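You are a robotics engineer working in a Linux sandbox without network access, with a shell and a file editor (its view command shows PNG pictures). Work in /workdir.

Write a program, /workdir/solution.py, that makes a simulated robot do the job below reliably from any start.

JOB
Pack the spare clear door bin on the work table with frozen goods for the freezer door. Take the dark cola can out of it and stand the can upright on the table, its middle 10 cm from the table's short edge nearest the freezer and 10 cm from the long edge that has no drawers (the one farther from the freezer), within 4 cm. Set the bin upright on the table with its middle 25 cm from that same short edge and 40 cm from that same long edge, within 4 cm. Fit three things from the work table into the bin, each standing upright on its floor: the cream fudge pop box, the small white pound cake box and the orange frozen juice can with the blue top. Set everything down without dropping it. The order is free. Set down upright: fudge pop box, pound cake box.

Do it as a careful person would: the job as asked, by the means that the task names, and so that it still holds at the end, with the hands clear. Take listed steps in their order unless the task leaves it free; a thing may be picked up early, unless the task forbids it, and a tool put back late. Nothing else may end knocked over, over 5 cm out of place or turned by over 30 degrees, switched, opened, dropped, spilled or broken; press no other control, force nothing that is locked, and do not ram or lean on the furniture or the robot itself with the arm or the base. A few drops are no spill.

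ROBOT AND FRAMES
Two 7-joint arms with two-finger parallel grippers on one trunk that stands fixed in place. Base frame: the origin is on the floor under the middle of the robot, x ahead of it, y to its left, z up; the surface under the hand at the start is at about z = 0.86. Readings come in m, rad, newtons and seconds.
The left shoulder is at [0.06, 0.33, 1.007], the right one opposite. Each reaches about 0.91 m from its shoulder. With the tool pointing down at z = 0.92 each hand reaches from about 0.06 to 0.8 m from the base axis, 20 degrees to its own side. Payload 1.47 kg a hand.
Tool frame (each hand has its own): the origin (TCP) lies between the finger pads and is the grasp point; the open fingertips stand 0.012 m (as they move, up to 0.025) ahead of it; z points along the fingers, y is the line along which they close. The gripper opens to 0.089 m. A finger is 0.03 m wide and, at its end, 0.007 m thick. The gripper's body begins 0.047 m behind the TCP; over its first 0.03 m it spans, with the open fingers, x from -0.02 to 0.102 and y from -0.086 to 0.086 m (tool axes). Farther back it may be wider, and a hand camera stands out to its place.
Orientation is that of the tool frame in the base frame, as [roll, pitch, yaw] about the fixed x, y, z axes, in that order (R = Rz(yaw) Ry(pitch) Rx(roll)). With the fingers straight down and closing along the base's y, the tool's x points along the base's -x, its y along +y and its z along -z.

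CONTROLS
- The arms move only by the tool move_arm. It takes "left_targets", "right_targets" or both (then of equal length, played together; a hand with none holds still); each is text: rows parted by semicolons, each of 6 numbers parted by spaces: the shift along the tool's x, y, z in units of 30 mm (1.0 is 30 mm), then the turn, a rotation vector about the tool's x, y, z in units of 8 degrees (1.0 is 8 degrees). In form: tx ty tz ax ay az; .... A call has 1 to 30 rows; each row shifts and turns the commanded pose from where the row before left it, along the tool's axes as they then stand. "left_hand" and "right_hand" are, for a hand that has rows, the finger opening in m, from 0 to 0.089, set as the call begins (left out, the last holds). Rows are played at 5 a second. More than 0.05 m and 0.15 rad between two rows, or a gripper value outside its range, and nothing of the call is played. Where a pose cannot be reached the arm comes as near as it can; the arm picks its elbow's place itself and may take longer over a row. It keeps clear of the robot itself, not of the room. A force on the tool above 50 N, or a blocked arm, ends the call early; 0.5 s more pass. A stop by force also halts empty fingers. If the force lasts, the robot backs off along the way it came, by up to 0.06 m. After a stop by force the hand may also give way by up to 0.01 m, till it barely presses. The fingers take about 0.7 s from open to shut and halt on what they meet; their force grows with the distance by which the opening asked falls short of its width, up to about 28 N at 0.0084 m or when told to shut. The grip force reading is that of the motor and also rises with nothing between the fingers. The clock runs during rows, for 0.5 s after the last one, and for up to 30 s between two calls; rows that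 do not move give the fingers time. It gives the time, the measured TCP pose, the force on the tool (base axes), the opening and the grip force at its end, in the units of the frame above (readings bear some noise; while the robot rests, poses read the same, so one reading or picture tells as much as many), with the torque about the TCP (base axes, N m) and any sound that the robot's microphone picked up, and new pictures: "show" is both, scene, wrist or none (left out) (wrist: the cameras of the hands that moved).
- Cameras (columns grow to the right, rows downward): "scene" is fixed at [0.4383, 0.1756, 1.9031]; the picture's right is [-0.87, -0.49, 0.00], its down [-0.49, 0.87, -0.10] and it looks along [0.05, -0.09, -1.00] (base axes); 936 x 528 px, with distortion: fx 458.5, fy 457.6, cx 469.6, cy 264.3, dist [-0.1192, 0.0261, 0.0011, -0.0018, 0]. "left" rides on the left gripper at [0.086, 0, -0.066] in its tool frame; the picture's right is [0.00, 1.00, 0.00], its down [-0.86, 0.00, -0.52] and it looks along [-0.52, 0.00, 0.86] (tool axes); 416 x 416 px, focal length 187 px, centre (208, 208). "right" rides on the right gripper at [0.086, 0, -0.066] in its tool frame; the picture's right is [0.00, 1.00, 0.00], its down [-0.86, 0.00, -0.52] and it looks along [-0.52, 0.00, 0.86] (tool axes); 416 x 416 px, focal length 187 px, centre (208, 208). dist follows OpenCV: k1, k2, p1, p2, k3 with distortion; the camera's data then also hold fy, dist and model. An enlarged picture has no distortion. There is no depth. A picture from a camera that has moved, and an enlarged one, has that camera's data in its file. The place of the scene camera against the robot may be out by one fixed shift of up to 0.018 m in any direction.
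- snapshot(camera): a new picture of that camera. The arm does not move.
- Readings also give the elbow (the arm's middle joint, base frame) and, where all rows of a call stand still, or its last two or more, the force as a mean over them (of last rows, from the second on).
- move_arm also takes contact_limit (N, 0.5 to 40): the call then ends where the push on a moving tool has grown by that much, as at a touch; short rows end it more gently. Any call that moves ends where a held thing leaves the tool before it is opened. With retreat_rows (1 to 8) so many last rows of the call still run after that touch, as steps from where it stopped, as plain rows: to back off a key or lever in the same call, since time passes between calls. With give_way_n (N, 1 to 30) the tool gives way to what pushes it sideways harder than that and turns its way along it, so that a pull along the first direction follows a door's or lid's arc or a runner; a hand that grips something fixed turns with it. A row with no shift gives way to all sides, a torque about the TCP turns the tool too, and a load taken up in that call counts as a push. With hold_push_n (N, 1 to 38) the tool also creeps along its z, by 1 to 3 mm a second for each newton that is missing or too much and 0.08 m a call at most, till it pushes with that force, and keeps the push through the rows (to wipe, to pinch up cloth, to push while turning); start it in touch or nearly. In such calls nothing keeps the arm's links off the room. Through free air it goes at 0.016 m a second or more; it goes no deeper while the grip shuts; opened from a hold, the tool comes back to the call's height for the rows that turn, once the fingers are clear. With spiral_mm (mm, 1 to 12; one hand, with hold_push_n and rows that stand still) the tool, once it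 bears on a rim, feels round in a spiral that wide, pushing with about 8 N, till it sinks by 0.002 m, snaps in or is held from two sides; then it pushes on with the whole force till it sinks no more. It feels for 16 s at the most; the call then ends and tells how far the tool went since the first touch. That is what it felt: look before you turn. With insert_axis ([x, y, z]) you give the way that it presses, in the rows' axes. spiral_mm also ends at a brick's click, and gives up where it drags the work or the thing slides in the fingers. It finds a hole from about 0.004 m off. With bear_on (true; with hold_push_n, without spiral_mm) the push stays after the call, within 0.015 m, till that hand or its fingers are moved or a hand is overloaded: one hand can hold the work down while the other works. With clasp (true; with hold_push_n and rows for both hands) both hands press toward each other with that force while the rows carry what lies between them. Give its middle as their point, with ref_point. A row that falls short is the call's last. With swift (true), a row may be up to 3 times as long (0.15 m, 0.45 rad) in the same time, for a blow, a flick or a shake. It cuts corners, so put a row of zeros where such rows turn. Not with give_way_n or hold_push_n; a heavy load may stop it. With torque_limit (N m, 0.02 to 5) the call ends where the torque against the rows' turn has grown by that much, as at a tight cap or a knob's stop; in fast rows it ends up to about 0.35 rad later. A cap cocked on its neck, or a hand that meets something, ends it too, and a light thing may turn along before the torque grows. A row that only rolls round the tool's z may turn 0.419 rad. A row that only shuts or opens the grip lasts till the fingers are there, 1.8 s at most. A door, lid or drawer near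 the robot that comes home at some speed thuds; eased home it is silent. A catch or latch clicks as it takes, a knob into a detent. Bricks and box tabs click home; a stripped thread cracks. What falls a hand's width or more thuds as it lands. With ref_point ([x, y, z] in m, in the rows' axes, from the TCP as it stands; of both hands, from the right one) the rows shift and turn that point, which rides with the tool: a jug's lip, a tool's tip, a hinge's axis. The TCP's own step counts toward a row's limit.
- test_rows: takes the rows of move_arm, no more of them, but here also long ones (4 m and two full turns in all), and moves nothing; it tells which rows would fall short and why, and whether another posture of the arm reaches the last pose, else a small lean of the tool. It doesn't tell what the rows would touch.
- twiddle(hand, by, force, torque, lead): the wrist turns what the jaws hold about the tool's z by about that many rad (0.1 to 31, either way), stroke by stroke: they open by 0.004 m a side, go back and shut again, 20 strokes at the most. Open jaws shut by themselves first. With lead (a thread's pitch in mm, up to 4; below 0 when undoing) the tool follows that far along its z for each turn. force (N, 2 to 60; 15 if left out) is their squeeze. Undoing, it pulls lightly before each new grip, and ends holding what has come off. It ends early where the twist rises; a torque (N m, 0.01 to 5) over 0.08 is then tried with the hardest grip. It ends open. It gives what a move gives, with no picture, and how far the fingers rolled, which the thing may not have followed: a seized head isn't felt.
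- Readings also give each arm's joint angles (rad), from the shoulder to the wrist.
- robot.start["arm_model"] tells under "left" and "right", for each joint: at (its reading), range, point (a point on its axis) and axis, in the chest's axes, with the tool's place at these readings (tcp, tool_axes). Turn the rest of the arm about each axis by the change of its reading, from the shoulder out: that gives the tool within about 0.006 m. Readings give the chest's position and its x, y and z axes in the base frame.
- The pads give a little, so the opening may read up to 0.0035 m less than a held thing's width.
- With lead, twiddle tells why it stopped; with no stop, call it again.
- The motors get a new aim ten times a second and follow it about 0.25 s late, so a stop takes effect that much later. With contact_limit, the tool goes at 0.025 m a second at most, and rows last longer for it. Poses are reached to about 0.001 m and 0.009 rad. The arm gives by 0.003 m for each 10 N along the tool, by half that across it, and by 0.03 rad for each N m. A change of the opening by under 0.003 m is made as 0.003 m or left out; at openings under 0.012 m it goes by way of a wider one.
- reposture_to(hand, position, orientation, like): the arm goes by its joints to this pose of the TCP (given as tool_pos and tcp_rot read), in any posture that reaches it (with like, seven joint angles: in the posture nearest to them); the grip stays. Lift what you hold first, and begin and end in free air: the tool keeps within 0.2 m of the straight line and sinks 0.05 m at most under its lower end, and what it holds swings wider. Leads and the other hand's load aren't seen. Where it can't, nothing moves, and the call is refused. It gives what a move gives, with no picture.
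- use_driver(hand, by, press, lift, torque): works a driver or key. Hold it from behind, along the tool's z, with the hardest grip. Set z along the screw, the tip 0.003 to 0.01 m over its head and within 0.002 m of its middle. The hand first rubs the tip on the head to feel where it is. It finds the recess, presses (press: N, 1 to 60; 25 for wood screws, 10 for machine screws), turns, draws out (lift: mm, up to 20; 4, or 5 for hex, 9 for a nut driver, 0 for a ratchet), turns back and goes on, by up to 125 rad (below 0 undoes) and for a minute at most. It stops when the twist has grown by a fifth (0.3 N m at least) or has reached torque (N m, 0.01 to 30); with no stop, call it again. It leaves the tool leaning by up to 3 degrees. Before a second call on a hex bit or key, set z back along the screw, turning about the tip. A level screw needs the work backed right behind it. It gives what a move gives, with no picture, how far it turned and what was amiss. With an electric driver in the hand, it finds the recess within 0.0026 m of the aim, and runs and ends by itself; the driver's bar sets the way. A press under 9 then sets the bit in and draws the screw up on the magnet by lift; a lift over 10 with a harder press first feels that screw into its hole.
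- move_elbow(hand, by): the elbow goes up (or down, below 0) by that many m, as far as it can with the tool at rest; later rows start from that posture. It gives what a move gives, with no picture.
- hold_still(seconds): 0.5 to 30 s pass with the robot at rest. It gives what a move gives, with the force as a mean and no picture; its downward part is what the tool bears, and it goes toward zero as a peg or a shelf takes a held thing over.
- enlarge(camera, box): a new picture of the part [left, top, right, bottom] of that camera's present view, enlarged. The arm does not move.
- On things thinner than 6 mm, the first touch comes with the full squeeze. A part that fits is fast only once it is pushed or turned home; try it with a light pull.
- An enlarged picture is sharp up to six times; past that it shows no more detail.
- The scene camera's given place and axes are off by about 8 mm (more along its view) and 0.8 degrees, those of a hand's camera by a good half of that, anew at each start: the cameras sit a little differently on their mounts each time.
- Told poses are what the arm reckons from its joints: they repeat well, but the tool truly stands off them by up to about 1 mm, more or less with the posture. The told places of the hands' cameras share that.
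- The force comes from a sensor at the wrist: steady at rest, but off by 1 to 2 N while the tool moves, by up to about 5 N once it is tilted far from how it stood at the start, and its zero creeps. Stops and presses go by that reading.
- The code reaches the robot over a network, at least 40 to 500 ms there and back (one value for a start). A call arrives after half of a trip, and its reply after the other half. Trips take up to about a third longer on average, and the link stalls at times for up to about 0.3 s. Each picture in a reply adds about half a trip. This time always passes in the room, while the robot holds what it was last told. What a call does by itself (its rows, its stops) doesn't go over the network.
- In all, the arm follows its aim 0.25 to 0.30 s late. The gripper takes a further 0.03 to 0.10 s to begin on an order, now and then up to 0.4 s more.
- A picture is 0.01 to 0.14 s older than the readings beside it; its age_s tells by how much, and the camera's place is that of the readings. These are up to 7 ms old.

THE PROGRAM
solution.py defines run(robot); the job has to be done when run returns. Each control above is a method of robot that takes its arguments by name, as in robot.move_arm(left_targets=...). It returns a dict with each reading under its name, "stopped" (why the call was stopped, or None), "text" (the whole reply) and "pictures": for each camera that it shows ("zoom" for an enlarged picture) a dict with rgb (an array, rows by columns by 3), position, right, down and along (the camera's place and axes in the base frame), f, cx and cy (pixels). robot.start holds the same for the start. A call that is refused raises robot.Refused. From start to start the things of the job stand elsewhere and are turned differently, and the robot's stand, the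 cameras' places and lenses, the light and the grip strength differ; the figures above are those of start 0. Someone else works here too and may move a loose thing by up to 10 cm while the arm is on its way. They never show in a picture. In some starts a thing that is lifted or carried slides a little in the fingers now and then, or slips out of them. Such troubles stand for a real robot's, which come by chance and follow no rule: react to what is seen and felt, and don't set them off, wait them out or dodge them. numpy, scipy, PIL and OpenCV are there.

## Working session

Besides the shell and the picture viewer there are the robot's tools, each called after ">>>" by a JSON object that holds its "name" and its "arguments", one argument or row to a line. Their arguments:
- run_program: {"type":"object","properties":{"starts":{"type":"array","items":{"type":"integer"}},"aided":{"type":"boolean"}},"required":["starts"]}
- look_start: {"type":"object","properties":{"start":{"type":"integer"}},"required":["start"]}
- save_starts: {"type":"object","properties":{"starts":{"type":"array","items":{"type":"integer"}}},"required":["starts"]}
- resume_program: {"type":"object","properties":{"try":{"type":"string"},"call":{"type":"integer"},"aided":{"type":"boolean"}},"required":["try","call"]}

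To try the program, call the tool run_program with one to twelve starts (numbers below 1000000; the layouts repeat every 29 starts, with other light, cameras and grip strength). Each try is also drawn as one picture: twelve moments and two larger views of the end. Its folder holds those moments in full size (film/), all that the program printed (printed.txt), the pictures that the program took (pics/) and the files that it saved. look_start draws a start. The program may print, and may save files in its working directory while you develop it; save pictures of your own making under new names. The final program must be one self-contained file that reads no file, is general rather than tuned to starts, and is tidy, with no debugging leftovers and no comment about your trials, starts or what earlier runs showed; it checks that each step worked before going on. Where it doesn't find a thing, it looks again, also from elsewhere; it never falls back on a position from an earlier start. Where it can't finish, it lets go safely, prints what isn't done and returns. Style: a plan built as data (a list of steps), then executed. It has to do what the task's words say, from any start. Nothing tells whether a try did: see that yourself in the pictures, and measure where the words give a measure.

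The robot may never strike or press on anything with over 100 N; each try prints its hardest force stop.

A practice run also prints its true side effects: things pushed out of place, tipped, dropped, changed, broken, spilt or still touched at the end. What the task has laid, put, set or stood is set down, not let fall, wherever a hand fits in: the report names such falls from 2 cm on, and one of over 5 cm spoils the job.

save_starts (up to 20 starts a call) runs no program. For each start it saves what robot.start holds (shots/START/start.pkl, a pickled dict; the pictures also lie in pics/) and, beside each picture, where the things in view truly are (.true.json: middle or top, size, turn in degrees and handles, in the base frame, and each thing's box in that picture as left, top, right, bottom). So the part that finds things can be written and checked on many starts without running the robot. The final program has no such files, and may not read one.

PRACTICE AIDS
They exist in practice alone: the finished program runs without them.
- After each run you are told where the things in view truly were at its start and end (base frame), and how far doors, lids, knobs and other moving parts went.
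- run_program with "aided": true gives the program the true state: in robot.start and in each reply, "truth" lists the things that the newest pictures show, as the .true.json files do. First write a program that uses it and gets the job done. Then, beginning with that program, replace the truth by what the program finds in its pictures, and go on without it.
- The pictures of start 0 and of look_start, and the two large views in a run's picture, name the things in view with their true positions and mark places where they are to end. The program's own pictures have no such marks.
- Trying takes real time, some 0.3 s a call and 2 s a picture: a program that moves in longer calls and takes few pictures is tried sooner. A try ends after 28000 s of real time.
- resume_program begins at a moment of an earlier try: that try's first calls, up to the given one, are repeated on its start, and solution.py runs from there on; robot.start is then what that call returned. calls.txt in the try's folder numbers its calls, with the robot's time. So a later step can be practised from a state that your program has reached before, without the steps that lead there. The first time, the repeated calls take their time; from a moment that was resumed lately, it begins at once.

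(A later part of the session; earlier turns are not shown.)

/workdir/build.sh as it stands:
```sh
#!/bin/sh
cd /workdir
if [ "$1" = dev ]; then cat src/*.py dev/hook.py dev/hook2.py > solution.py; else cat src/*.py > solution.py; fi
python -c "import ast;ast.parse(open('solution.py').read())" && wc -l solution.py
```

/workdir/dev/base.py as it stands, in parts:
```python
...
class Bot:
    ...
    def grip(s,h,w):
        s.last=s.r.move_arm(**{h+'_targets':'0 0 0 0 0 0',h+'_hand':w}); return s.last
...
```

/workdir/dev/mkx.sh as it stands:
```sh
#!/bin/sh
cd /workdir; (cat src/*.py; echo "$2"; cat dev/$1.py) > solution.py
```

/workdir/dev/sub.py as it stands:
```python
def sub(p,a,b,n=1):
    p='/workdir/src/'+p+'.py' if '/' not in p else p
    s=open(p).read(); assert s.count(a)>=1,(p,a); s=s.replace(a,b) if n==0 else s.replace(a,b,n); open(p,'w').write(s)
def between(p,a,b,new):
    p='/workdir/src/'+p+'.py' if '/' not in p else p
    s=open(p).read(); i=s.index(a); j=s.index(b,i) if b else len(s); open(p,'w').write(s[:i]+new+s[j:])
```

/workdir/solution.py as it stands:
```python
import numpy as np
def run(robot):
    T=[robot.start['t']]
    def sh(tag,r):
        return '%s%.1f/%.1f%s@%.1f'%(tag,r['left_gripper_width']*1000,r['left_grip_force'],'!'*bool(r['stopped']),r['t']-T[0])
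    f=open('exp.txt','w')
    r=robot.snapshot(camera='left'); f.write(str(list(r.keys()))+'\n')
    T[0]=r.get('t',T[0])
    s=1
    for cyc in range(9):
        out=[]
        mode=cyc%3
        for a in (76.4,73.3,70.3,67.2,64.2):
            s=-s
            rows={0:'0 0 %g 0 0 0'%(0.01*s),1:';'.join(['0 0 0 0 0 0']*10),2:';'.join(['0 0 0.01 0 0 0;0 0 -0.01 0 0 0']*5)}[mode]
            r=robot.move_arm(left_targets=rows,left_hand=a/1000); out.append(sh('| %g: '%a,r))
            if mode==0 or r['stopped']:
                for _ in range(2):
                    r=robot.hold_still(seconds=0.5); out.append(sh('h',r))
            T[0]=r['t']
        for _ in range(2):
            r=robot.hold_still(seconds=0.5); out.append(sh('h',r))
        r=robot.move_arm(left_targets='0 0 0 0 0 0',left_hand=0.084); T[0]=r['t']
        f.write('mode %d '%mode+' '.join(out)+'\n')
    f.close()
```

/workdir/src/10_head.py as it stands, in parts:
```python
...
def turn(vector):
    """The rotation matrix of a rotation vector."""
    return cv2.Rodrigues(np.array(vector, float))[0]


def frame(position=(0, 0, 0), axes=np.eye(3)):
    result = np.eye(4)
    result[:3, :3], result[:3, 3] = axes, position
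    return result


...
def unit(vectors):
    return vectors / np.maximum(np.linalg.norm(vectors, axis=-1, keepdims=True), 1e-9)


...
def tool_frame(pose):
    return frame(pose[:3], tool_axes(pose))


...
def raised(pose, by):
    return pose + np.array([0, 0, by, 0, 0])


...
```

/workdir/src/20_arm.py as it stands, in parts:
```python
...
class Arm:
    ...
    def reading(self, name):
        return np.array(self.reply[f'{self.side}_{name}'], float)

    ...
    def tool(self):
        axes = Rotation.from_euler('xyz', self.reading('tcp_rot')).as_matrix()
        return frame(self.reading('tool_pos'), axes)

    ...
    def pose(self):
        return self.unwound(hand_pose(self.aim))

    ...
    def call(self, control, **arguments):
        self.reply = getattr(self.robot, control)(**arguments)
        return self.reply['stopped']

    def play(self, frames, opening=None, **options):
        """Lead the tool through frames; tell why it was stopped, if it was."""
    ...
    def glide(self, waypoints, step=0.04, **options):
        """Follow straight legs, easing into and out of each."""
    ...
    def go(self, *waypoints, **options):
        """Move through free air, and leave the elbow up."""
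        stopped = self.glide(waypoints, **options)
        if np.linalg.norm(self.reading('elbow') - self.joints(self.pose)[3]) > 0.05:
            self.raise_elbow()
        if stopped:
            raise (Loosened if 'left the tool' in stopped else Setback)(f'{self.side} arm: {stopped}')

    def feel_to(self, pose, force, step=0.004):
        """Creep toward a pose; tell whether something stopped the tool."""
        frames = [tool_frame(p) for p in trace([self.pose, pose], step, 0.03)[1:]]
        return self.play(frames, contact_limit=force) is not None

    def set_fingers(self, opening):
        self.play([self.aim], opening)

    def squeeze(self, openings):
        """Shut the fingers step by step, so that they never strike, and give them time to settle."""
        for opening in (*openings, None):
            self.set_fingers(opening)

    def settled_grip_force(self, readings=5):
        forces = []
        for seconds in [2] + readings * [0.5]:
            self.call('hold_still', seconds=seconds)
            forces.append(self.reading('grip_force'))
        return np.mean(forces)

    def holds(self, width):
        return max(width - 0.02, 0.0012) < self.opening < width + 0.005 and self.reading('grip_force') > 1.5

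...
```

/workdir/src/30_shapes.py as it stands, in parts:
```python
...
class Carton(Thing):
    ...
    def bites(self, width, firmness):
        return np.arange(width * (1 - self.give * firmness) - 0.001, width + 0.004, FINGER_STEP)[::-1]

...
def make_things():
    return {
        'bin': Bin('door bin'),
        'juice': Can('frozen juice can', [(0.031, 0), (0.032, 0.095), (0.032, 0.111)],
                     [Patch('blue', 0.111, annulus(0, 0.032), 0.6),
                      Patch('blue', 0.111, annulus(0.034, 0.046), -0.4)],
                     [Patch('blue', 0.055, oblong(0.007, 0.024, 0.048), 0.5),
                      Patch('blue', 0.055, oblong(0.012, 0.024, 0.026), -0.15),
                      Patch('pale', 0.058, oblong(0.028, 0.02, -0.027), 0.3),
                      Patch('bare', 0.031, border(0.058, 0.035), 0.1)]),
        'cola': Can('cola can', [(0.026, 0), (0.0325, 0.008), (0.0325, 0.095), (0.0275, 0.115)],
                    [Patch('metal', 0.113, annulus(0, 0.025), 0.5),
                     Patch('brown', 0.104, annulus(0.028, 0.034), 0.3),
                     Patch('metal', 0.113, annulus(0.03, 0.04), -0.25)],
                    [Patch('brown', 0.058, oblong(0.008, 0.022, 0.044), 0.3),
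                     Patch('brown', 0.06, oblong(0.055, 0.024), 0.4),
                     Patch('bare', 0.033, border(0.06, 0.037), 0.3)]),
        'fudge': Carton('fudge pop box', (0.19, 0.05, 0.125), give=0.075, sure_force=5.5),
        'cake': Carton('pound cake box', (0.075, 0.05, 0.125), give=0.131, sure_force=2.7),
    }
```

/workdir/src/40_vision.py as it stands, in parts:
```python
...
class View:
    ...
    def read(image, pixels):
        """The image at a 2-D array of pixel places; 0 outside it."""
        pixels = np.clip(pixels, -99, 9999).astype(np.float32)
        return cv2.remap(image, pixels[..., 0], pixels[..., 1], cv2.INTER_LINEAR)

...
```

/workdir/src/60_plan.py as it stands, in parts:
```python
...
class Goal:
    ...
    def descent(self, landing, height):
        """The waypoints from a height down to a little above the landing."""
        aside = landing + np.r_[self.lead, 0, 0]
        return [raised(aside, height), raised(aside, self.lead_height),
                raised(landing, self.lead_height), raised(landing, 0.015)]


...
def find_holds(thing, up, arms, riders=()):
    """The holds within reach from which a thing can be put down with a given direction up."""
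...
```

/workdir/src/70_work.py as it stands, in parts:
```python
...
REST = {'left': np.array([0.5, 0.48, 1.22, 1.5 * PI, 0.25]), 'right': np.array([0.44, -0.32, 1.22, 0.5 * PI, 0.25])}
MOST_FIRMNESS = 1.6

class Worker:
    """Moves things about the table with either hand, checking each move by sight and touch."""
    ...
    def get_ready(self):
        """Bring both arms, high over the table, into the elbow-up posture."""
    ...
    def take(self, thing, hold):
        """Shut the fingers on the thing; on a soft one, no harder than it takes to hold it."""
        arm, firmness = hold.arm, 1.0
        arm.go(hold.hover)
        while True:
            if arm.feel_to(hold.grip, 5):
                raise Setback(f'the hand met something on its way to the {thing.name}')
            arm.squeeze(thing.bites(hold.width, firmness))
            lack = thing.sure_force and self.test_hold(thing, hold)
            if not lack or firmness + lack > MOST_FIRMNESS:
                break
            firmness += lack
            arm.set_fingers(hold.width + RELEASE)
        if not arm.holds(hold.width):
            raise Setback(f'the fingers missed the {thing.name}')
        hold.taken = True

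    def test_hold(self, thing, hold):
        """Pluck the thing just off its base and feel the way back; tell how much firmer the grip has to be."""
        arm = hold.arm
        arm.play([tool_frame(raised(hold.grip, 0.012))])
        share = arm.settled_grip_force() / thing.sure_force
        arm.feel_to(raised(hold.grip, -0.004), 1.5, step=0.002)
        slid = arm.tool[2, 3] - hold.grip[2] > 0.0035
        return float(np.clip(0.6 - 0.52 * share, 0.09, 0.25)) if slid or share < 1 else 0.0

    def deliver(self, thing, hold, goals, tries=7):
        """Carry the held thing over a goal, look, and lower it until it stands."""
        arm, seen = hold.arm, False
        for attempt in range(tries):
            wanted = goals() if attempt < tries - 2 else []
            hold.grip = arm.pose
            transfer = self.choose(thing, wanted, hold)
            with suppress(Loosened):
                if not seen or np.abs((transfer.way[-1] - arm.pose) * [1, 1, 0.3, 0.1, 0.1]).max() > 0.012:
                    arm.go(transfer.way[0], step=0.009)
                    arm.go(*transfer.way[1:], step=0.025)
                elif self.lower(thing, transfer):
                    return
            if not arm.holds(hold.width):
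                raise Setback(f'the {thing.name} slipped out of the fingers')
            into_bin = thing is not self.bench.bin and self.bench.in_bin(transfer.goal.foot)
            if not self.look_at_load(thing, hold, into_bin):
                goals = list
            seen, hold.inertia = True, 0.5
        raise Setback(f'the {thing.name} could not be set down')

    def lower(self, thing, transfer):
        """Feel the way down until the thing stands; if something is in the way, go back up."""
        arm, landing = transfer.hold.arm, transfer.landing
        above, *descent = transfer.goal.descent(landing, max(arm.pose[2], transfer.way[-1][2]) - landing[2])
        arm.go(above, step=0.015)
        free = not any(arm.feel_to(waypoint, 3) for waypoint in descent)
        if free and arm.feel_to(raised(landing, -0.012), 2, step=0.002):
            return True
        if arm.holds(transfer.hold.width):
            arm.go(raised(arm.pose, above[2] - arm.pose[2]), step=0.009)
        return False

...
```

```bash
cd /workdir; cat src/45_eye.py src/50_bench.py
```

```text
class Camera:
    """The camera on one hand."""

    def __init__(self, arm):
        self.arm, self.mount, self.wide = arm, np.zeros(6), None

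    def look(self):
        arm = self.arm
        picture = arm.robot.snapshot(camera=arm.side)['pictures'][arm.side]
        self.wide = View(picture, arm.tool, arm.opening, self.mount)
        return self.wide

    def look_closely(self, points):
        """An enlarged view of the part of the picture that holds the points."""
        arm, size = self.arm, self.wide.rgb.shape[0]
        pixels = self.wide.project(outward(self.wide.tool, inward(arm.tool, points)))
        side = np.clip(np.ptp(pixels, axis=0).max() + 16, size / 5, size)
        corner = np.clip((pixels.min(0) + pixels.max(0) - side) / 2, 0, size - side)
        reply = arm.robot.enlarge(camera=arm.side, box=[int(v) for v in (*corner, *(corner + side))])
        return View(reply['pictures']['zoom'], arm.tool, arm.opening, self.mount)


# --------------------------------------------------------------------- bench

FREEZER_HEIGHT = 2.0
NEARBY = 0.18


class Relief:
    """A height map of the table and what stands on it, to tell how much room a move leaves."""
    PITCH = 0.002
    MARGINS = (0.002, 0.004, 0.008, 0.014, 0.022)
    CORNER = np.array(SEARCH_AREA)[:, 0]

    def __init__(self, ground, solids):
        heights = np.zeros_like(ground)
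        for solid in sorted(solids, key=lambda points: points[:, 2].max()):
            cells = ((solid[:, :2] - self.CORNER) / self.PITCH)[:, ::-1]
            cv2.fillConvexPoly(heights, cv2.convexHull(cells.round().astype(np.int32)), solid[:, 2].max())
        heights, self.grown = np.maximum(heights, ground), []
        for margin in self.MARGINS:
            disc = cv2.getStructuringElement(cv2.MORPH_ELLIPSE, (2 * round(margin / self.PITCH) + 1,) * 2)
            self.grown.append(cv2.dilate(heights, disc) + margin)

    def room(self, points):
        """The widest of the margins that all points keep."""
        points = points.reshape(-1, 3)
        cells = ((points[:, :2] - self.CORNER) / self.PITCH).round().astype(int)
        cells = np.ravel_multi_index(cells.T, self.grown[0].shape, mode='clip')
        for margin, heights in zip(self.MARGINS[::-1], self.grown[::-1]):
            close = points[:, 2] <= heights.take(cells)
            if not close.any():
                return margin
            points, cells = points[close], cells[close]
        return 0.0

    def room_along(self, waypoints, points):
        """The room left by points that ride with the tool."""
        poses = trace(waypoints, 0.015, 0.1)
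        return self.room(points @ tool_axes(poses).transpose(0, 2, 1) + poses[:, None, :3])


class Bench:
    """What is known of the table and the things on it."""

    def __init__(self):
        self.things = make_things()
        self.bin = self.things['bin']
        self.corner = self.width = self.ground = None

    def others(self, thing):
        return [other for other in self.things.values() if other is not thing and other.place is not None]

    def opaque(self, but=None):
        return [other for other in self.others(but) if other is not self.bin]

    def find_table(self, views, pitch=0.003):
        """Find the near corner on the side away from the freezer, and the table's width."""
        best = 0
        for yaw in np.linspace(-0.12, 0.12, 17):
            axes = turn(yaw * UP)
            grid = level_grid(SEARCH_AREA, TABLE_Z, pitch)
            wood = level_map(views, 'bare', grid @ axes.T)
            onward, leftward = (ndimage.gaussian_filter1d(wood.mean(axis), 1.5, order=1) for axis in (1, 0))
            sharpness = onward.max() + leftward.max() - leftward.min()
            if sharpness > best:
                best, self.corner = sharpness, frame(axes @ grid[onward.argmax(), leftward.argmax()], axes)
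                self.width = (leftward.argmin() - leftward.argmax()) * pitch

    def inland(self, points):
        """How far points lie inside the table's edges."""
        x, y, _ = np.moveaxis(inward(self.corner, points), -1, 0)
        return np.minimum(x, np.minimum(y, self.width - y))

    def from_freezer(self, points):
        """How far points are from the freezer, which stands behind the table's other near corner."""
        if self.corner is None:
            return np.full(points.shape[:-1], np.inf)
        x, y, _ = np.moveaxis(inward(self.corner, points), -1, 0)
        return np.hypot(np.maximum(x + 0.07, 0), np.maximum(self.width + 0.05 - y, 0))

    def in_bin(self, position):
        return self.bin.place is not None and self.bin.offset(*inward(self.bin.place, position)[:2]) < 0

    def settled(self, thing, place):
        """A place, brought to rest on the table or on the bin's floor."""
        level = TABLE_Z + Bin.FLOOR * (thing is not self.bin and self.in_bin(place[:3, 3]))
        return frame([*place[:2, 3], level + thing.rest_height(place[2, :3])], place[:3, :3])

    def riders(self, thing):
        """The things that stand in a thing, and so move with it."""
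        return [other for other in self.others(thing) if thing is self.bin and self.in_bin(other.place[:3, 3])]

    def put(self, thing, place):
        """Note a thing's new place; if it has clearly moved, its riders have gone along."""
        for rider in self.riders(thing):
            if np.linalg.norm((place - thing.place)[:3, 3]) > 0.015:
                rider.place = place @ np.linalg.inv(thing.place) @ rider.place
        thing.move_to(place)

    def match(self, thing, views, start):
        """How well a thing's model fits the views, at rest near a given place, and where it fits best."""
        fits = [fit(thing, views, self.settled(thing, start @ frame([0, shift, 0])), blockers=self.opaque(thing))
                for shift in thing.near_misses]
        place, support, count = max(fits, key=lambda one: (one[1] - 0.2) * one[2])
        return support * count / (count + 8), place

    def locate(self, thing, views, within=None):
        """Look for a thing, within a distance of its last place or anywhere; tell whether it was found."""
        def vacant(points):
            free = self.inland(points) > 0
            for other in self.opaque(thing) if thing is not self.bin else ():
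                free &= other.distance(inward(other.place, points + 0.03 * UP)) > 0.015
            return free

        area = SEARCH_AREA if within is None else thing.place[:2, 3:] + [-within, within]
        best, found = 0, None
        for start in chain([] if thing.place is None else [thing.place], guesses(thing, views, area, vacant)):
            merit, place = self.match(thing, views, start)
            unmoved = thing.place is not None and np.linalg.norm((place - thing.place)[:3, 3]) < 0.005
            if merit > max(best, thing.least_support * (0.7 if unmoved else 1)):
                best, found = merit + 0.02, place
        if found is not None:
            self.put(thing, found)
            self.tell_top(thing, views)
        return found is not None

    def refit(self, thing, views):
        """Check that a thing is where it is thought to be, and sharpen its place."""
        merit, place = self.match(thing, views, thing.place)
        if merit > thing.least_support:
            self.put(thing, place)
        return merit > thing.least_support

    def notice_moves(self, views):
        """Look anew for the things that the views show to have left their places."""
        for thing in self.others(None):
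            _, support, count = fit(thing, views, thing.place, blockers=self.opaque(thing))
            if count > 25 and support < 0.7 * thing.least_support:
                self.locate(thing, views, within=NEARBY)

    def locate_held(self, thing, views, tool, opening):
        """See whether a held thing has swung or sunk in the fingers."""
        held, shape, best = np.linalg.inv(tool) @ thing.place, thing.pinched(tool, opening), 0.2
        for swing, sag in product((0, 0.15, -0.15, 0.35, -0.35, 0.6, -0.6), (0, 0.012, 0.024)):
            start = frame(-sag * UP) @ tool @ frame(axes=turn([0, swing, 0])) @ held
            place, support, _ = fit(shape, views, start, IN_FINGERS, tool[:3, :3], self.opaque(thing))
            if support > best + 0.09:
                best, thing.place = support, place
            if best > 1.5 * thing.least_support:
                break

    def tell_top(self, thing, views):
        """Make the frame of a lying carton point to its top, which bears print while its bottom is plain."""
        if isinstance(thing, Carton) and not thing.upright:
            top, bottom = (print_on_end(thing, views, end, self.opaque(thing)) for end in (1, -1))
            if top < bottom:
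                thing.place = turned(thing.place, PI * UP)

    def gaps(self, thing, place):
        """For each other thing, how far it is from this one at a given place."""
        points = outward(place, thing.skin)
        return {other: other.distance(inward(other.place, points)).min() for other in self.others(thing)}

    def relief(self, without, also=()):
        solids = [solid for thing in self.others(None) if thing not in without for solid in thing.solids()]
        return Relief(self.ground, solids + list(also))

    def map_clutter(self, views, pitch=0.008):
        """Chart the heights of everything else, by carving away the space that the views see through."""
        ballots = []
        for view in views:
            mask = view.open_view.copy()
            for thing in self.others(None):
                view.paint(mask, thing.hull, 0, margin=3)
            empty = ndimage.grey_opening(ndimage.grey_closing(view.cues['empty'], 3), 13)
            pixels = lattice(*map(np.arange, mask.shape))[..., ::-1]
            on_table = self.inland(view.on_level(pixels, TABLE_Z)) > 0.01
            ballots.append(np.dstack([mask * on_table * (1 - empty), mask * empty]))
        ground = level_grid(SEARCH_AREA, TABLE_Z, pitch)
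        heights, solid = np.full(ground.shape[:2], TABLE_Z, np.float32), False
        gaps = 9 * (self.inland(ground) < 0.01)
        for z in np.arange(0.005, 0.3, 0.015):
            votes = sum(view.read(ballot, view.project(ground + z * UP)) for view, ballot in zip(views, ballots))
            ayes, noes = np.moveaxis(votes, -1, 0)
            solid = np.where(ayes + noes > 0.9, ayes > 3 * noes, solid)
            gaps += ~solid
            heights[solid & (gaps < 4)] = TABLE_Z + z + 0.015
        heights = cv2.morphologyEx(heights, cv2.MORPH_OPEN, np.ones((3, 3)))
        heights[self.from_freezer(ground) < 0.05] = FREEZER_HEIGHT
        self.ground = ndimage.zoom(heights, pitch / Relief.PITCH, order=0)
```

```bash
cd /workdir; cat src/40_vision.py; cat dev/loads2.py | head -60
```

```text
# -------------------------------------------------------------------- vision

TABLE_Z = 0.86
SEARCH_AREA = ((0.14, 1.1), (-0.46, 0.72))
# Mixes of the three colours, each relative to the wood's: brightness, haze and redness.
# Haze is blind to the wood's grain and shows clear plastic.
COLOUR_MIX = np.array([[0.3, 0.35, 0.35], [0, -2.5, 2.05], [1.2, -1.2, 0]], np.float32)


def ramp(values, low, high):
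    return np.clip((values - low) / (high - low), 0, 1)


class View:
    """A picture of a hand camera, with its geometry and its colour cues."""

    def __init__(self, picture, tool, opening, mount, wood=None):
        self.focal = picture['f']
        self.centre = np.array([picture['cx'], picture['cy']]) - 0.5
        axes = np.array([picture['right'], picture['down'], picture['along']]).T
        self.told = frame(picture['position'], Rotation.from_matrix(axes).as_matrix())
        self.tool, self.screens = tool, []
        self.set_mount(mount)
        self.rgb = picture['rgb'].astype(np.float32) + 10
        self.open_view = self.blank(1)
        for part in finger_blocks(opening) + HAND_BLOCKS[:1]:
            self.paint(self.open_view, outward(tool, block(*part)), 0, margin=0.035 * self.focal)
        smooth = cv2.GaussianBlur(self.rgb, (0, 0), 0.7)
        self.wood = self.wood_colour(smooth) if wood is None else wood
        self.colour = smooth / self.wood
        self.cues = self.colour_cues()

    def set_mount(self, mount):
        """mount: how far the camera is shifted and turned from where it is said to be."""
        self.place = self.told @ frame(mount[:3], turn(mount[3:]))
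        self.position = self.place[:3, 3]

    def hide_hand(self, tool, opening):
        """Leave out what lies behind the other hand."""
        self.screens = [(tool @ frame(np.add(high, low) / 2), np.subtract(high, low) / 2)
                        for low, high in finger_blocks(opening) + HAND_BLOCKS]

    def blank(self, value):
        return np.full(self.rgb.shape[:2], value, np.float32)

    def wood_colour(self, smooth):
        red, green, blue = smooth[self.open_view > 0].T
        woody = (red > 1.15 * blue) & (red < 2.1 * blue) & (green > 0.75 * red) & (red > green) & (green > 80)
        if woody.sum() < 200:
            return np.array([215, 190, 140], np.float32)
        return np.median([red[woody], green[woody], blue[woody]], axis=1)

    def colour_cues(self):
        """Maps from 0 to 1 that tell how much each pixel looks like each kind of surface."""
        red, green, blue = np.moveaxis(np.log(self.colour), -1, 0)
        haze, cool = 0.82 * blue - green, blue - (red + green) / 2
        capped = np.clip(haze, -0.05, 0.2)
        width = int(self.focal / 14) * 2 + 1
        ridge = capped - cv2.blur(cv2.erode(capped, np.ones((5, 5))), (width, width))
        is_blue = ramp(blue - red, 0.62, 0.82) * ramp(blue, -0.2, 0.05)
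        bare = ramp(-cool, -0.17, -0.1) * ramp(cool, -0.3, -0.2) * ramp(green, -0.9, -0.6)
        floor = ramp(cool, 0.25, 0.35) * ramp(-green, 0.1, 0.3) * (1 - is_blue)
        bare *= ramp(-abs(red - green), -0.2, -0.12)
        glare = ramp(cool, 0.25, 0.2) * ramp(cool, 0.0, 0.05) * ramp(green, -0.3, -0.2)
        return {'pale': ramp(cool, 0.04, 0.14) * ramp(green, -0.45, -0.2) * ramp(red - blue, -0.7, -0.55),
                'blue': is_blue,
                'brown': ramp(-green, 0.45, 0.8) * ramp(red - green, 0.0, 0.12) * ramp(green - red, -0.65, -0.5),
                'metal': ramp(haze, 0.08, 0.18) * ramp(green, -1.5, -1.1) * ramp(red - green, 0.12, 0.02) * (1 - is_blue),
                'bare': bare,
                'ridge': ramp(ridge, 0.0, 0.06) * ramp(-haze, -0.4, -0.3),
                'empty': np.max([bare, glare, floor], axis=0)}

    def project(self, points):
        local = inward(self.place, points)
        return local[..., :2] / np.maximum(local[..., 2:], 1e-3) * self.focal + self.centre

    def on_level(self, pixels, z):
        """Where the rays through pixels meet a level plane."""
        rays = (pixels - self.centre) / self.focal @ self.place[:3, :2].T + self.place[:3, 2]
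        return self.position + rays * (z - self.position[2]) / np.minimum(rays[..., 2:], -1e-3)

    def paint(self, image, points, value, margin=0):
        """Fill the outline of a convex solid."""
        hull = cv2.convexHull(np.clip(self.project(points), -5000, 5000).round().astype(np.int32))
        cv2.fillConvexPoly(image, hull, value)
        cv2.polylines(image, [hull], True, value, int(2 * margin) + 1)

    @staticmethod
    def read(image, pixels):
        """The image at a 2-D array of pixel places; 0 outside it."""
        pixels = np.clip(pixels, -99, 9999).astype(np.float32)
        return cv2.remap(image, pixels[..., 0], pixels[..., 1], cv2.INTER_LINEAR)

    def sees(self, points, blockers=()):
        """Which points lie in the picture, hidden neither by a hand nor by one of the blockers."""
        seen = self.read(self.open_view, self.project(points)[None])[0] > 0.99
        for place, half in self.screens + [(thing.place, thing.half) for thing in blockers]:
            eye = inward(place, self.position)
            rays = inward(place, points) - eye + 1e-9
            a, b = (-half - 0.002 - eye) / rays, (half + 0.002 - eye) / rays
            enter, leave = np.minimum(a, b).max(1), np.maximum(a, b).min(1)
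            seen &= (enter > leave) | (enter > 1) | (leave < 0)
        return seen


def level_grid(area, z, pitch):
    return lattice(np.arange(*area[0], pitch), np.arange(*area[1], pitch), [z])[:, :, 0]


def level_map(views, cue, grid):
    """What the views say of a cue on a level grid: from -1 (all deny it) to 1 (all show it)."""
    votes, voters = 0, 0.05
    for view in views:
        pixels, rays = view.project(grid), unit(view.position - grid)
        weight = view.read(view.open_view, pixels) * ramp(rays[..., 2], 0.3, 0.8)
        votes = votes + weight * (2 * view.read(view.cues[cue], pixels) - 1)
        voters = voters + weight
    return (votes / voters).astype(np.float32)


def match_grain(first, second, grid, pitch, reach, half=18):
    """Patches of grain common to two level maps: their places in each, and how sharply they match."""
    (grain_a, whole_a), (grain_b, whole_b) = first, second
    edge, found = half + reach, []
    for i, j in product(*(range(edge, n - edge, 24) for n in grain_a.shape)):
        if not (whole_a[i, j] and whole_b[i, j]):
            continue
        score = cv2.matchTemplate(grain_b[i - edge:i + edge + 1, j - edge:j + edge + 1],
                                  grain_a[i - half:i + half + 1, j - half:j + half + 1],
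                                  cv2.TM_CCOEFF_NORMED)
        k, m = np.unravel_index(score[1:-1, 1:-1].argmax(), (2 * reach - 1,) * 2)
        n = score[k:k + 3, m:m + 3].astype(float)
        skew = (n[2, 2] + n[0, 0] - n[0, 2] - n[2, 0]) / 4
        bend = -np.array([[n[2, 1] + n[0, 1] - 2 * n[1, 1], skew], [skew, n[1, 2] + n[1, 0] - 2 * n[1, 1]]])
        sharpness, directions = np.linalg.eigh(bend)
        if n[1, 1] < 0.6 or n[1, 1] < n.max() or sharpness[0] <= 0:
            continue
        rest = np.linalg.solve(bend, [(n[2, 1] - n[0, 1]) / 2, (n[1, 2] - n[1, 0]) / 2])
        shift = (np.array([k, m]) + 1 - reach + np.clip(rest, -1, 1)) * pitch
        found.append((grid[i, j], grid[i, j] + [*shift, 0],
                      (directions * np.sqrt(sharpness / (1.02 - n[1, 1]))).T * 4 / pitch))
    return [np.array(column) for column in zip(*found)]


def calibrate(views_by_side):
    """The camera mounts under which all views agree on the grain of the table."""
    pitch, spread = 0.0015, np.tile([0.004] * 3 + [0.007] * 3, len(views_by_side))
    views = [view for group in views_by_side.values() for view in group]
    grid = level_grid(SEARCH_AREA, TABLE_Z, pitch)

    def apply(scaled):
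        mounts = dict(zip(views_by_side, (scaled * spread).reshape(-1, 6)))
        for side, group in views_by_side.items():
            for view in group:
                view.set_mount(mounts[side])
        return mounts

    def grain(view):
        pixels = view.project(grid)
        shade = view.read(np.log(view.rgb.sum(2)), pixels)
        shade = cv2.GaussianBlur(shade, (0, 0), 0.8) - cv2.GaussianBlur(shade, (0, 0), 4)
        bare = view.read(cv2.blur(view.cues['bare'], (3, 3)) * view.open_view, pixels) > 0.5
        bare &= unit(view.position - grid)[..., 2] > 0.62
        return np.clip(shade, -0.05, 0.05) * bare, cv2.blur(bare.astype(np.float32), (37, 37)) > 0.96

    def misfit(scaled):
        apply(scaled)
        gaps = [np.einsum('nij,nj->ni', weight, (a.on_level(in_a, TABLE_Z) - b.on_level(in_b, TABLE_Z))[:, :2])
                for a, b, in_a, in_b, weight in matches]
        return np.concatenate([gap.ravel() for gap in gaps] + [scaled / 2])

    scaled = np.zeros(len(spread))
    for reach, tolerances in ((14, (8, 3, 1)), (5, (1,)), (3, (1,))):
        apply(scaled)
        maps, matches = [grain(view) for view in views], []
        for (a, map_a), (b, map_b) in combinations(zip(views, maps), 2):
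            found = match_grain(map_a, map_b, grid, pitch, reach)
            if found:
                matches.append((a, b, a.project(found[0]), b.project(found[1]), found[2]))
        for tolerance in tolerances:
            scaled = least_squares(misfit, scaled, loss='cauchy', f_scale=tolerance).x
    return apply(scaled)


def find_edges(view, segments, sides, reach):
    """For segments in space: the picture's normals, and offset (px) and strength of the edges near them."""
    ends = view.project(segments)
    along = unit(ends[:, 1] - ends[:, 0])
    normals = np.c_[-along[:, 1], along[:, 0]]
    reach = np.clip(reach * view.focal / inward(view.place, segments.mean(1))[:, 2], 1.5, 30)
    offsets = np.arange(-2 * int(reach.max()) - 6, 2 * int(reach.max()) + 7) / 2
    profile = np.mean([view.read(view.colour, (ends[:, 0] * (1 - s) + ends[:, 1] * s)[:, None]
                                 + offsets[:, None] * normals[:, None])
                       for s in np.linspace(0.08, 0.92, 7)], axis=0)
    light = ndimage.uniform_filter1d(profile.mean(2), 17, axis=1)[:, 2:-2, None] + 0.1
    slope = (profile[:, 4:] - profile[:, :-4]) / light @ COLOUR_MIX.T
    if sides is None:
        strength = np.linalg.norm(slope, axis=2)
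    else:
        strength = 2 * np.maximum(slope[..., 1] * sides[:, None], 0)
    before, here, after, offsets = strength[:, :-2], strength[:, 1:-1], strength[:, 2:], offsets[3:-3]
    merit = (here >= before) * (here > after) * np.sqrt(np.minimum(here, 0.4))
    merit *= np.exp(-(offsets / reach[:, None]) ** 2) * (abs(offsets) <= reach[:, None] + 1)
    best = np.arange(len(merit)), merit.argmax(1)
    rest = (after - before)[best] / np.maximum(4 * here - 2 * before - 2 * after, 1e-6)[best]
    return normals, offsets[best[1]] + np.clip(rest, -0.5, 0.5) / 2, here[best] * (merit[best] > 0)


ON_TABLE = np.array([0.01, 0.01, 0, 0, 0, 0.2])
IN_FINGERS = np.array([0.006, 0.0005, 0.006, 0.005, 0.06, 0.005])
VIEW_PLAY = 0.0007


def fit(thing, views, place, freedom=ON_TABLE, axes=np.eye(3), blockers=()):
    """Move a thing's model until its edges lie on those in the views.

    freedom tells how far it may be expected to shift along and turn about the
    axes; each view may also be a little out of place.  Returns the place, the
    share of its edges found, and their number.
    """
    moved = np.zeros(6 + 3 * len(views))
    for reach in (0.008, 0.005, 0.003, 0.002, 0.0015):
        rates, gaps, scales, weights = [], [], [], []
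        for view, play, pick in zip(views, moved[6:].reshape(-1, 3), np.eye(len(views))):
            segments, sides = thing.edges(view, place)
            segments = outward(place, segments) + VIEW_PLAY * play
            keep = view.sees(segments[:, 0], blockers) & view.sees(segments[:, 1], blockers)
            keep &= np.linalg.norm(np.diff(view.project(segments), axis=1)[:, 0], axis=1) > 1.5
            if not keep.any():
                continue
            segments, sides = segments[keep], None if sides is None else sides[keep]
            normals, offsets, strength = find_edges(view, segments, sides, reach)
            middles = segments.mean(1)
            local = inward(view.place, middles)
            pull = np.c_[normals, -(normals * local[:, :2]).sum(1) / local[:, 2]] @ view.place[:3, :3].T
            twist, pixel = np.cross(middles - place[:3, 3], pull), local[:, 2] / view.focal
            rates.append(np.c_[np.c_[pull @ axes, twist @ axes] * freedom, np.kron(pick, pull) * VIEW_PLAY])
            gaps.append(offsets * pixel)
            scales.append(np.hypot(0.5 * pixel, 0.0004))
            weights.append(ramp(strength, 0.04, 0.2))
        if not rates:
            return place, 0.0, 0
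        rates, gaps, scales, weights = map(np.concatenate, (rates, gaps, scales, weights))
        step = np.zeros_like(moved)
        for share in (1, 0.5, 0.3):
            slack = np.maximum(share * reach, scales)
            trust = weights / (1 + ((gaps - rates @ step) / slack) ** 2) ** 2 / (2 * scales) ** 2
            step = np.linalg.solve(rates.T * trust @ rates + np.eye(len(step)), rates.T @ (trust * gaps) - moved)
        moved += step
        shift, spin = (step[:6] * freedom).reshape(2, 3) @ axes.T
        place = turned(frame(shift) @ place, spin)
    found = ramp(weights, 0.1, 0.4) * (abs(gaps - rates @ step) < 1.6 * scales)
    return place, found.mean(), len(found)


def guesses(thing, views, area, vacant, count=7, pitch=0.004):
    """The likeliest resting places of a thing, from its colours as seen from above.

    vacant tells at which points of the table the thing may rest.
    """
    reach = int((np.hypot(*np.sort(thing.half)[1:]) + 0.03) / pitch)
    x, y = np.mgrid[-reach:reach + 1, -reach:reach + 1] * pitch
    area, inner = np.add(area, [-reach * pitch, reach * pitch]), (slice(reach, -reach),) * 2
    ground = level_grid(area, TABLE_Z, pitch)[inner]
    allowed = vacant(ground)
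    for axes, period, patches in thing.looks():
        maps = [level_map(views, patch.cue, level_grid(area, TABLE_Z + patch.height, pitch))
                for patch in patches]
        masks = [patch.region(x, y).astype(np.float32) for patch in patches]
        yaws, scores = np.arange(0, period - 0.01, PI / 36), []
        for yaw in yaws:
            spin = cv2.getRotationMatrix2D((reach, reach), np.degrees(yaw), 1)
            kernels = [cv2.warpAffine(mask, spin, mask.shape) for mask in masks]
            scores.append(sum(cv2.filter2D(cue_map, -1, kernel * (patch.weight / kernel.sum()))[inner]
                              for patch, cue_map, kernel in zip(patches, maps, kernels)))
        usual, scores = np.median(scores), np.where(allowed, scores, -1)
        least = usual + 0.4 * (scores.max() - usual)
        for _ in range(count):
            k, i, j = np.unravel_index(scores.argmax(), scores.shape)
            if scores[k, i, j] > least:
                yield frame(ground[i, j] + thing.rest_height(axes[2]) * UP, turn(yaws[k] * UP) @ axes)
            alike = abs(wrap(yaws - yaws[k], period)) < 0.3 * period
            scores[alike, max(i - 6, 0):i + 7, max(j - 6, 0):j + 7] = -1


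def print_on_end(carton, views, end, blockers):
    """How strongly the views show print on an end of a carton (above 0), or show it plain (below 0)."""
    x, y, z = carton.half
    face = lattice(np.arange(0.007 - x, x - 0.006, 0.002), np.arange(0.007 - y, y - 0.006, 0.002), [end * z])
    u, v, _ = face.reshape(-1, 3).T
    smooth = np.c_[np.ones_like(u), u, v, u * u, u * v, v * v]
    face, evidence = outward(carton.place, face.reshape(-1, 3)), 0
    for view in views:
        sight = view.position - face.mean(0)
        facing = unit(sight) @ carton.place[:3, 2] * end
        if facing > 0.3 and view.sees(face, blockers).all():
            shade = view.read(np.log(view.rgb.mean(2)), view.project(face)[None])[0]
            ink = np.std(shade - smooth @ np.linalg.lstsq(smooth, shade)[0])
            washed_out = np.median(shade) > np.log(250)
            evidence += np.clip(ink - 0.045, 0 if washed_out else -0.03, 0.06) * facing / (sight @ sight)
    return evidence
import sys; sys.path.insert(0,'/workdir')
exec(open('/workdir/dev/load.py').read())
cache='/tmp/loads.pkl'
fs=sorted(glob.glob('/workdir/runs/02[245]*/views.pkl')+glob.glob('/workdir/runs/04[3-9]*/views.pkl')+glob.glob('/workdir/runs/05*/views.pkl'))
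if not os.path.exists(cache):
    R=[]
    for f in fs:
        for r in pickle.load(open(f,'rb')):
            if r['tag']=='load': r['run']=f.split('/')[-2]; R.append(r)
    pickle.dump(R,open(cache,'wb'))
R=pickle.load(open(cache,'rb'))
def evaluate(key,verbose=3):
    E=[]
    for r in R:
        b=Bench(); th=b.things[key]
        if r['name']!=th.name or NAMES[key] not in r['truth']: continue
        V=[View(*v) for v in r['views']]; V[1].hide_hand(r['tool'],r['views'][0][2])
        for k,p in r['places'].items(): b.things[k].place=p
        th.place=r['tool']@r['held']; t=r['truth'][NAMES[key]]
        e0=err(key,th.place,t)[:3]
        b.locate_held(th,V,r['tool'],r['views'][0][2])
        e=err(key,th.place,t)[:3]; tilt=np.degrees(np.arccos(min(1,th.place[2,2])))
        E.append((np.linalg.norm(e),abs(tilt-t['tilt']),np.linalg.norm(e0),t['tilt'],r['run'],r['n']))
    A=np.array([e[:3] for e in E]); print(key,len(E),'mean',A.mean(0),'max',A.max(0),[(e[4],e[5],round(e[0],1),round(e[1],1),round(e[2],1),e[3]) for e in sorted(E,key=lambda e:-e[0]-e[1])[:verbose]])
```

```bash
cd /workdir; cat dev/sub.py; cat > /tmp/ed.py <<'EOF'
exec(open('/workdir/dev/sub.py').read())
sub('20_arm.py','''        """Shut the fingers step by step, so that they never strike, and give them time to settle."""
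        for opening in (*openings, None):
            self.set_fingers(opening)

    def settled_grip_force(self, readings=5):
        forces = []
        for seconds in [2] + readings * [0.5]:
            self.call('hold_still', seconds=seconds)
            forces.append(self.reading('grip_force'))
        return np.mean(forces)
''','''        """Shut the fingers step by step, so that they never strike; where they bounce, let them settle."""
        for opening in (*openings, None):
            if self.play([self.aim], opening):
                self.call('hold_still', seconds=4)

    def settled_grip_force(self, count=6):
        """The mean grip force, once the fingers have stopped hunting for their opening."""
        readings = []
        for _ in range(4 * count):
            self.call('hold_still', seconds=0.8)
            readings.append((self.opening, self.reading('grip_force')))
            openings, forces = np.transpose(readings[-count:])
            if len(forces) == count and np.ptp(openings) < 0.0009:
                break
        return forces.mean()
''')
sub('70_work.py','''        arm = hold.arm
        arm.play([tool_frame(raised(hold.grip, 0.012))])
        share = arm.settled_grip_force() / thing.sure_force
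        arm.feel_to(raised(hold.grip, -0.004), 1.5, step=0.002)
        slid = arm.tool[2, 3] - hold.grip[2] > 0.0035
        return float(np.clip(0.6 - 0.52 * share, 0.09, 0.25)) if slid or share < 1 else 0.0
''','''        arm = hold.arm
        share = arm.settled_grip_force() / thing.sure_force
        if share >= 1:
            arm.play([tool_frame(raised(hold.grip, 0.012))])
            arm.call('hold_still', seconds=6)
            arm.feel_to(raised(hold.grip, -0.004), 1.5, step=0.002)
        slid = arm.tool[2, 3] - hold.grip[2] > 0.0035
        return float(np.clip(0.5 - 0.44 * share, 0.07, 0.2)) if slid or share < 1 else 0.0
''')
sub('70_work.py','''"""Pluck the thing just off its base and feel the way back; tell how much firmer the grip has to be."""''','''"""Tell how much firmer the grip has to be, by its force and by whether the thing slides when plucked."""''')
sub('70_work.py','''        hold.taken = True
''','''        hold.held, hold.taken = np.linalg.inv(arm.tool) @ thing.place, True
''')
sub('70_work.py','MOST_FIRMNESS = 1.6','MOST_FIRMNESS = 1.4')
sub('30_shapes.py','width * (1 - self.give * firmness) - 0.001,','width * (1 - self.give * firmness),')
sub('30_shapes.py','give=0.075,','give=0.095,')
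sub('30_shapes.py','give=0.131,','give=0.154,')
sub('70_work.py','elif self.lower(thing, transfer):','elif self.lower(transfer, sag=0.035 if attempt > 2 else 0):')
between('70_work.py','    def lower(self','        if arm.holds(transfer.hold.width):','''    def lower(self, transfer, sag):
        """Feel the way down until the load stands; if something is in the way, go back up.

        sag: how much sooner than expected the load may meet the ground.
        """
        arm, landing = transfer.hold.arm, transfer.landing
        above, *descent = transfer.goal.descent(landing, max(arm.pose[2], transfer.way[-1][2]) - landing[2])
        arm.go(above, step=0.015)
        free = not any(arm.feel_to(waypoint, 3) for waypoint in descent)
        height = arm.pose[2] - landing[2]
        if (free or height < sag) and arm.feel_to(raised(arm.pose, -height - 0.012), 2, step=0.002):
            return True
''')
EOF
python /tmp/ed.py; sed -n '/def lower/,/def let_go/p' src/70_work.py; ./build.sh dev
```

```text
def sub(p,a,b,n=1):
    p='/workdir/src/'+p+'.py' if '/' not in p else p
    s=open(p).read(); assert s.count(a)>=1,(p,a); s=s.replace(a,b) if n==0 else s.replace(a,b,n); open(p,'w').write(s)
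def between(p,a,b,new):
    p='/workdir/src/'+p+'.py' if '/' not in p else p
    s=open(p).read(); i=s.index(a); j=s.index(b,i) if b else len(s); open(p,'w').write(s[:i]+new+s[j:])
    def lower(self, thing, transfer):
        """Feel the way down until the thing stands; if something is in the way, go back up."""
        arm, landing = transfer.hold.arm, transfer.landing
        above, *descent = transfer.goal.descent(landing, max(arm.pose[2], transfer.way[-1][2]) - landing[2])
        arm.go(above, step=0.015)
        free = not any(arm.feel_to(waypoint, 3) for waypoint in descent)
        if free and arm.feel_to(raised(landing, -0.012), 2, step=0.002):
            return True
        if arm.holds(transfer.hold.width):
            arm.go(raised(arm.pose, above[2] - arm.pose[2]), step=0.009)
        return False

    def let_go(self, thing, hold):
1850 solution.pyTraceback (most recent call last):
  File "/tmp/ed.py", line 2, in <module>
    sub('20_arm.py','''        """Shut the fingers step by step, so that they never strike, and give them time to settle."""
    ~~~^^^^^^^^^^^^^^^^^^^^^^^^^^^^^^^^^^^^^^^^^^^^^^^^^^^^^^^^^^^^^^^^^^^^^^^^^^^^^^^^^^^^^^^^^^^^^^^^^^^^^^^^^^^^^^^^^^^^^
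            for opening in (*openings, None):
            ^^^^^^^^^^^^^^^^^^^^^^^^^^^^^^^^^
    ...<22 lines>...
            return forces.mean()
            ^^^^^^^^^^^^^^^^^^^^
    ''')
    ^^^^
  File "<string>", line 3, in sub
FileNotFoundError: [Errno 2] No such file or directory: '/workdir/src/20_arm.py.py'
```

```bash
cd /workdir; sed -i -E "s/(sub|between)\('([0-9]+_[a-z]+)\.py'/\1('\2'/" /tmp/ed.py; python /tmp/ed.py; sed -n '/def take(/,/def let_go/p' src/70_work.py; ./build.sh dev
```

```text
    def take(self, thing, hold):
        """Shut the fingers on the thing; on a soft one, no harder than it takes to hold it."""
        arm, firmness = hold.arm, 1.0
        arm.go(hold.hover)
        while True:
            if arm.feel_to(hold.grip, 5):
                raise Setback(f'the hand met something on its way to the {thing.name}')
            arm.squeeze(thing.bites(hold.width, firmness))
            lack = thing.sure_force and self.test_hold(thing, hold)
            if not lack or firmness + lack > MOST_FIRMNESS:
                break
            firmness += lack
            arm.set_fingers(hold.width + RELEASE)
        if not arm.holds(hold.width):
            raise Setback(f'the fingers missed the {thing.name}')
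        hold.held, hold.taken = np.linalg.inv(arm.tool) @ thing.place, True

    def test_hold(self, thing, hold):
        """Tell how much firmer the grip has to be, by its force and by whether the thing slides when plucked."""
        arm = hold.arm
        share = arm.settled_grip_force() / thing.sure_force
        if share >= 1:
            arm.play([tool_frame(raised(hold.grip, 0.012))])
            arm.call('hold_still', seconds=6)
            arm.feel_to(raised(hold.grip, -0.004), 1.5, step=0.002)
        slid = arm.tool[2, 3] - hold.grip[2] > 0.0035
        return float(np.clip(0.5 - 0.44 * share, 0.07, 0.2)) if slid or share < 1 else 0.0

    def deliver(self, thing, hold, goals, tries=7):
        """Carry the held thing over a goal, look, and lower it until it stands."""
        arm, seen = hold.arm, False
        for attempt in range(tries):
            wanted = goals() if attempt < tries - 2 else []
            hold.grip = arm.pose
            transfer = self.choose(thing, wanted, hold)
            with suppress(Loosened):
                if not seen or np.abs((transfer.way[-1] - arm.pose) * [1, 1, 0.3, 0.1, 0.1]).max() > 0.012:
                    arm.go(transfer.way[0], step=0.009)
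                    arm.go(*transfer.way[1:], step=0.025)
                elif self.lower(transfer, sag=0.035 if attempt > 2 else 0):
                    return
            if not arm.holds(hold.width):
                raise Setback(f'the {thing.name} slipped out of the fingers')
            into_bin = thing is not self.bench.bin and self.bench.in_bin(transfer.goal.foot)
            if not self.look_at_load(thing, hold, into_bin):
                goals = list
            seen, hold.inertia = True, 0.5
        raise Setback(f'the {thing.name} could not be set down')

    def lower(self, transfer, sag):
        """Feel the way down until the load stands; if something is in the way, go back up.

        sag: how much sooner than expected the load may meet the ground.
        """
        arm, landing = transfer.hold.arm, transfer.landing
        above, *descent = transfer.goal.descent(landing, max(arm.pose[2], transfer.way[-1][2]) - landing[2])
        arm.go(above, step=0.015)
        free = not any(arm.feel_to(waypoint, 3) for waypoint in descent)
        height = arm.pose[2] - landing[2]
        if (free or height < sag) and arm.feel_to(raised(arm.pose, -height - 0.012), 2, step=0.002):
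            return True
        if arm.holds(transfer.hold.width):
            arm.go(raised(arm.pose, above[2] - arm.pose[2]), step=0.009)
        return False

    def let_go(self, thing, hold):
1861 solution.py
```

```bash
cd /workdir; cat > /tmp/ed.py <<'EOF'
exec(open('/workdir/dev/sub.py').read())
sub('70_work','''            if not lack or firmness + lack > MOST_FIRMNESS:
                break
            firmness += lack
''','''            if not lack or firmness >= MOST_FIRMNESS:
                break
            firmness = min(firmness + lack, MOST_FIRMNESS)
''')
EOF
python /tmp/ed.py
cat > dev/x8.py <<'EOF'

def run(robot):
    W=Worker(robot); T={t['name']:t for t in robot.start['truth']}
    t=T['pound cake box']; cake=W.bench.things['cake']
    if t['tilt']: print('lying'); return
    cake.place=frame(t['centre'],turn(np.radians(t['yaw'])*UP))
    W.get_ready()
    holds=[h for h in find_holds(cake,UP,W.arms) if abs(h.width-WIDTH)<1e-3]
    h=min(holds,key=lambda h:h.cost); arm=h.arm; g=h.grip; out=[]
    pl,sf,be,sg=arm.play,arm.settled_grip_force,W.test_hold,[]
    def pl2(*a,**k):
        r=pl(*a,**k); sg.append(bool(r) and 'left the' in r); return r
    def sf2(): f=sf(); out.append('%.0f/%.1f'%((WIDTH-arm.opening)*1000,f)+'!'*sum(sg)); sg.clear(); return f
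    def be2(*a):
        r=be(*a); s=(arm.tool[2,3]-g[2])*1000; out[-1]+=':%.0f'%s*int(s>3.5)+'P'*sum(sg); sg.clear(); return r
    arm.play,arm.settled_grip_force,W.test_hold=pl2,sf2,be2
    for i in range(N):
        W.take(cake,h); z=arm.tool[2,3]
        up=raised(g,0.016); inn=up+np.r_[-0.05*unit((g[:3]-arm.shoulder)*[1,1,0]),0,0]
        arm.glide([up],step=0.008); st=arm.glide([inn,up]*4,step=0.025); arm.call('hold_still',seconds=10); arm.glide([up])
        arm.feel_to(raised(g,-0.01),1.5,0.002); s=(arm.tool[2,3]-z)*1000
        out.append('S'*bool(st)+('LATE%.0f'%s)*int(s>2)+'|'); arm.set_fingers(OPEN)
    print(arm.side,*out)
EOF
dev/mkx.sh x8 "WIDTH=0.075; N=6"; python - <<'EOF'
import glob,re
# layouts with upright cake
for s in (53,64,49,47,33,18,27,25,50):
    print(s,s%29,end=' | ')
EOF
```

```text
53 24 | 64 6 | 49 20 | 47 18 | 33 4 | 18 18 | 27 27 | 25 25 | 50 21 | 
```

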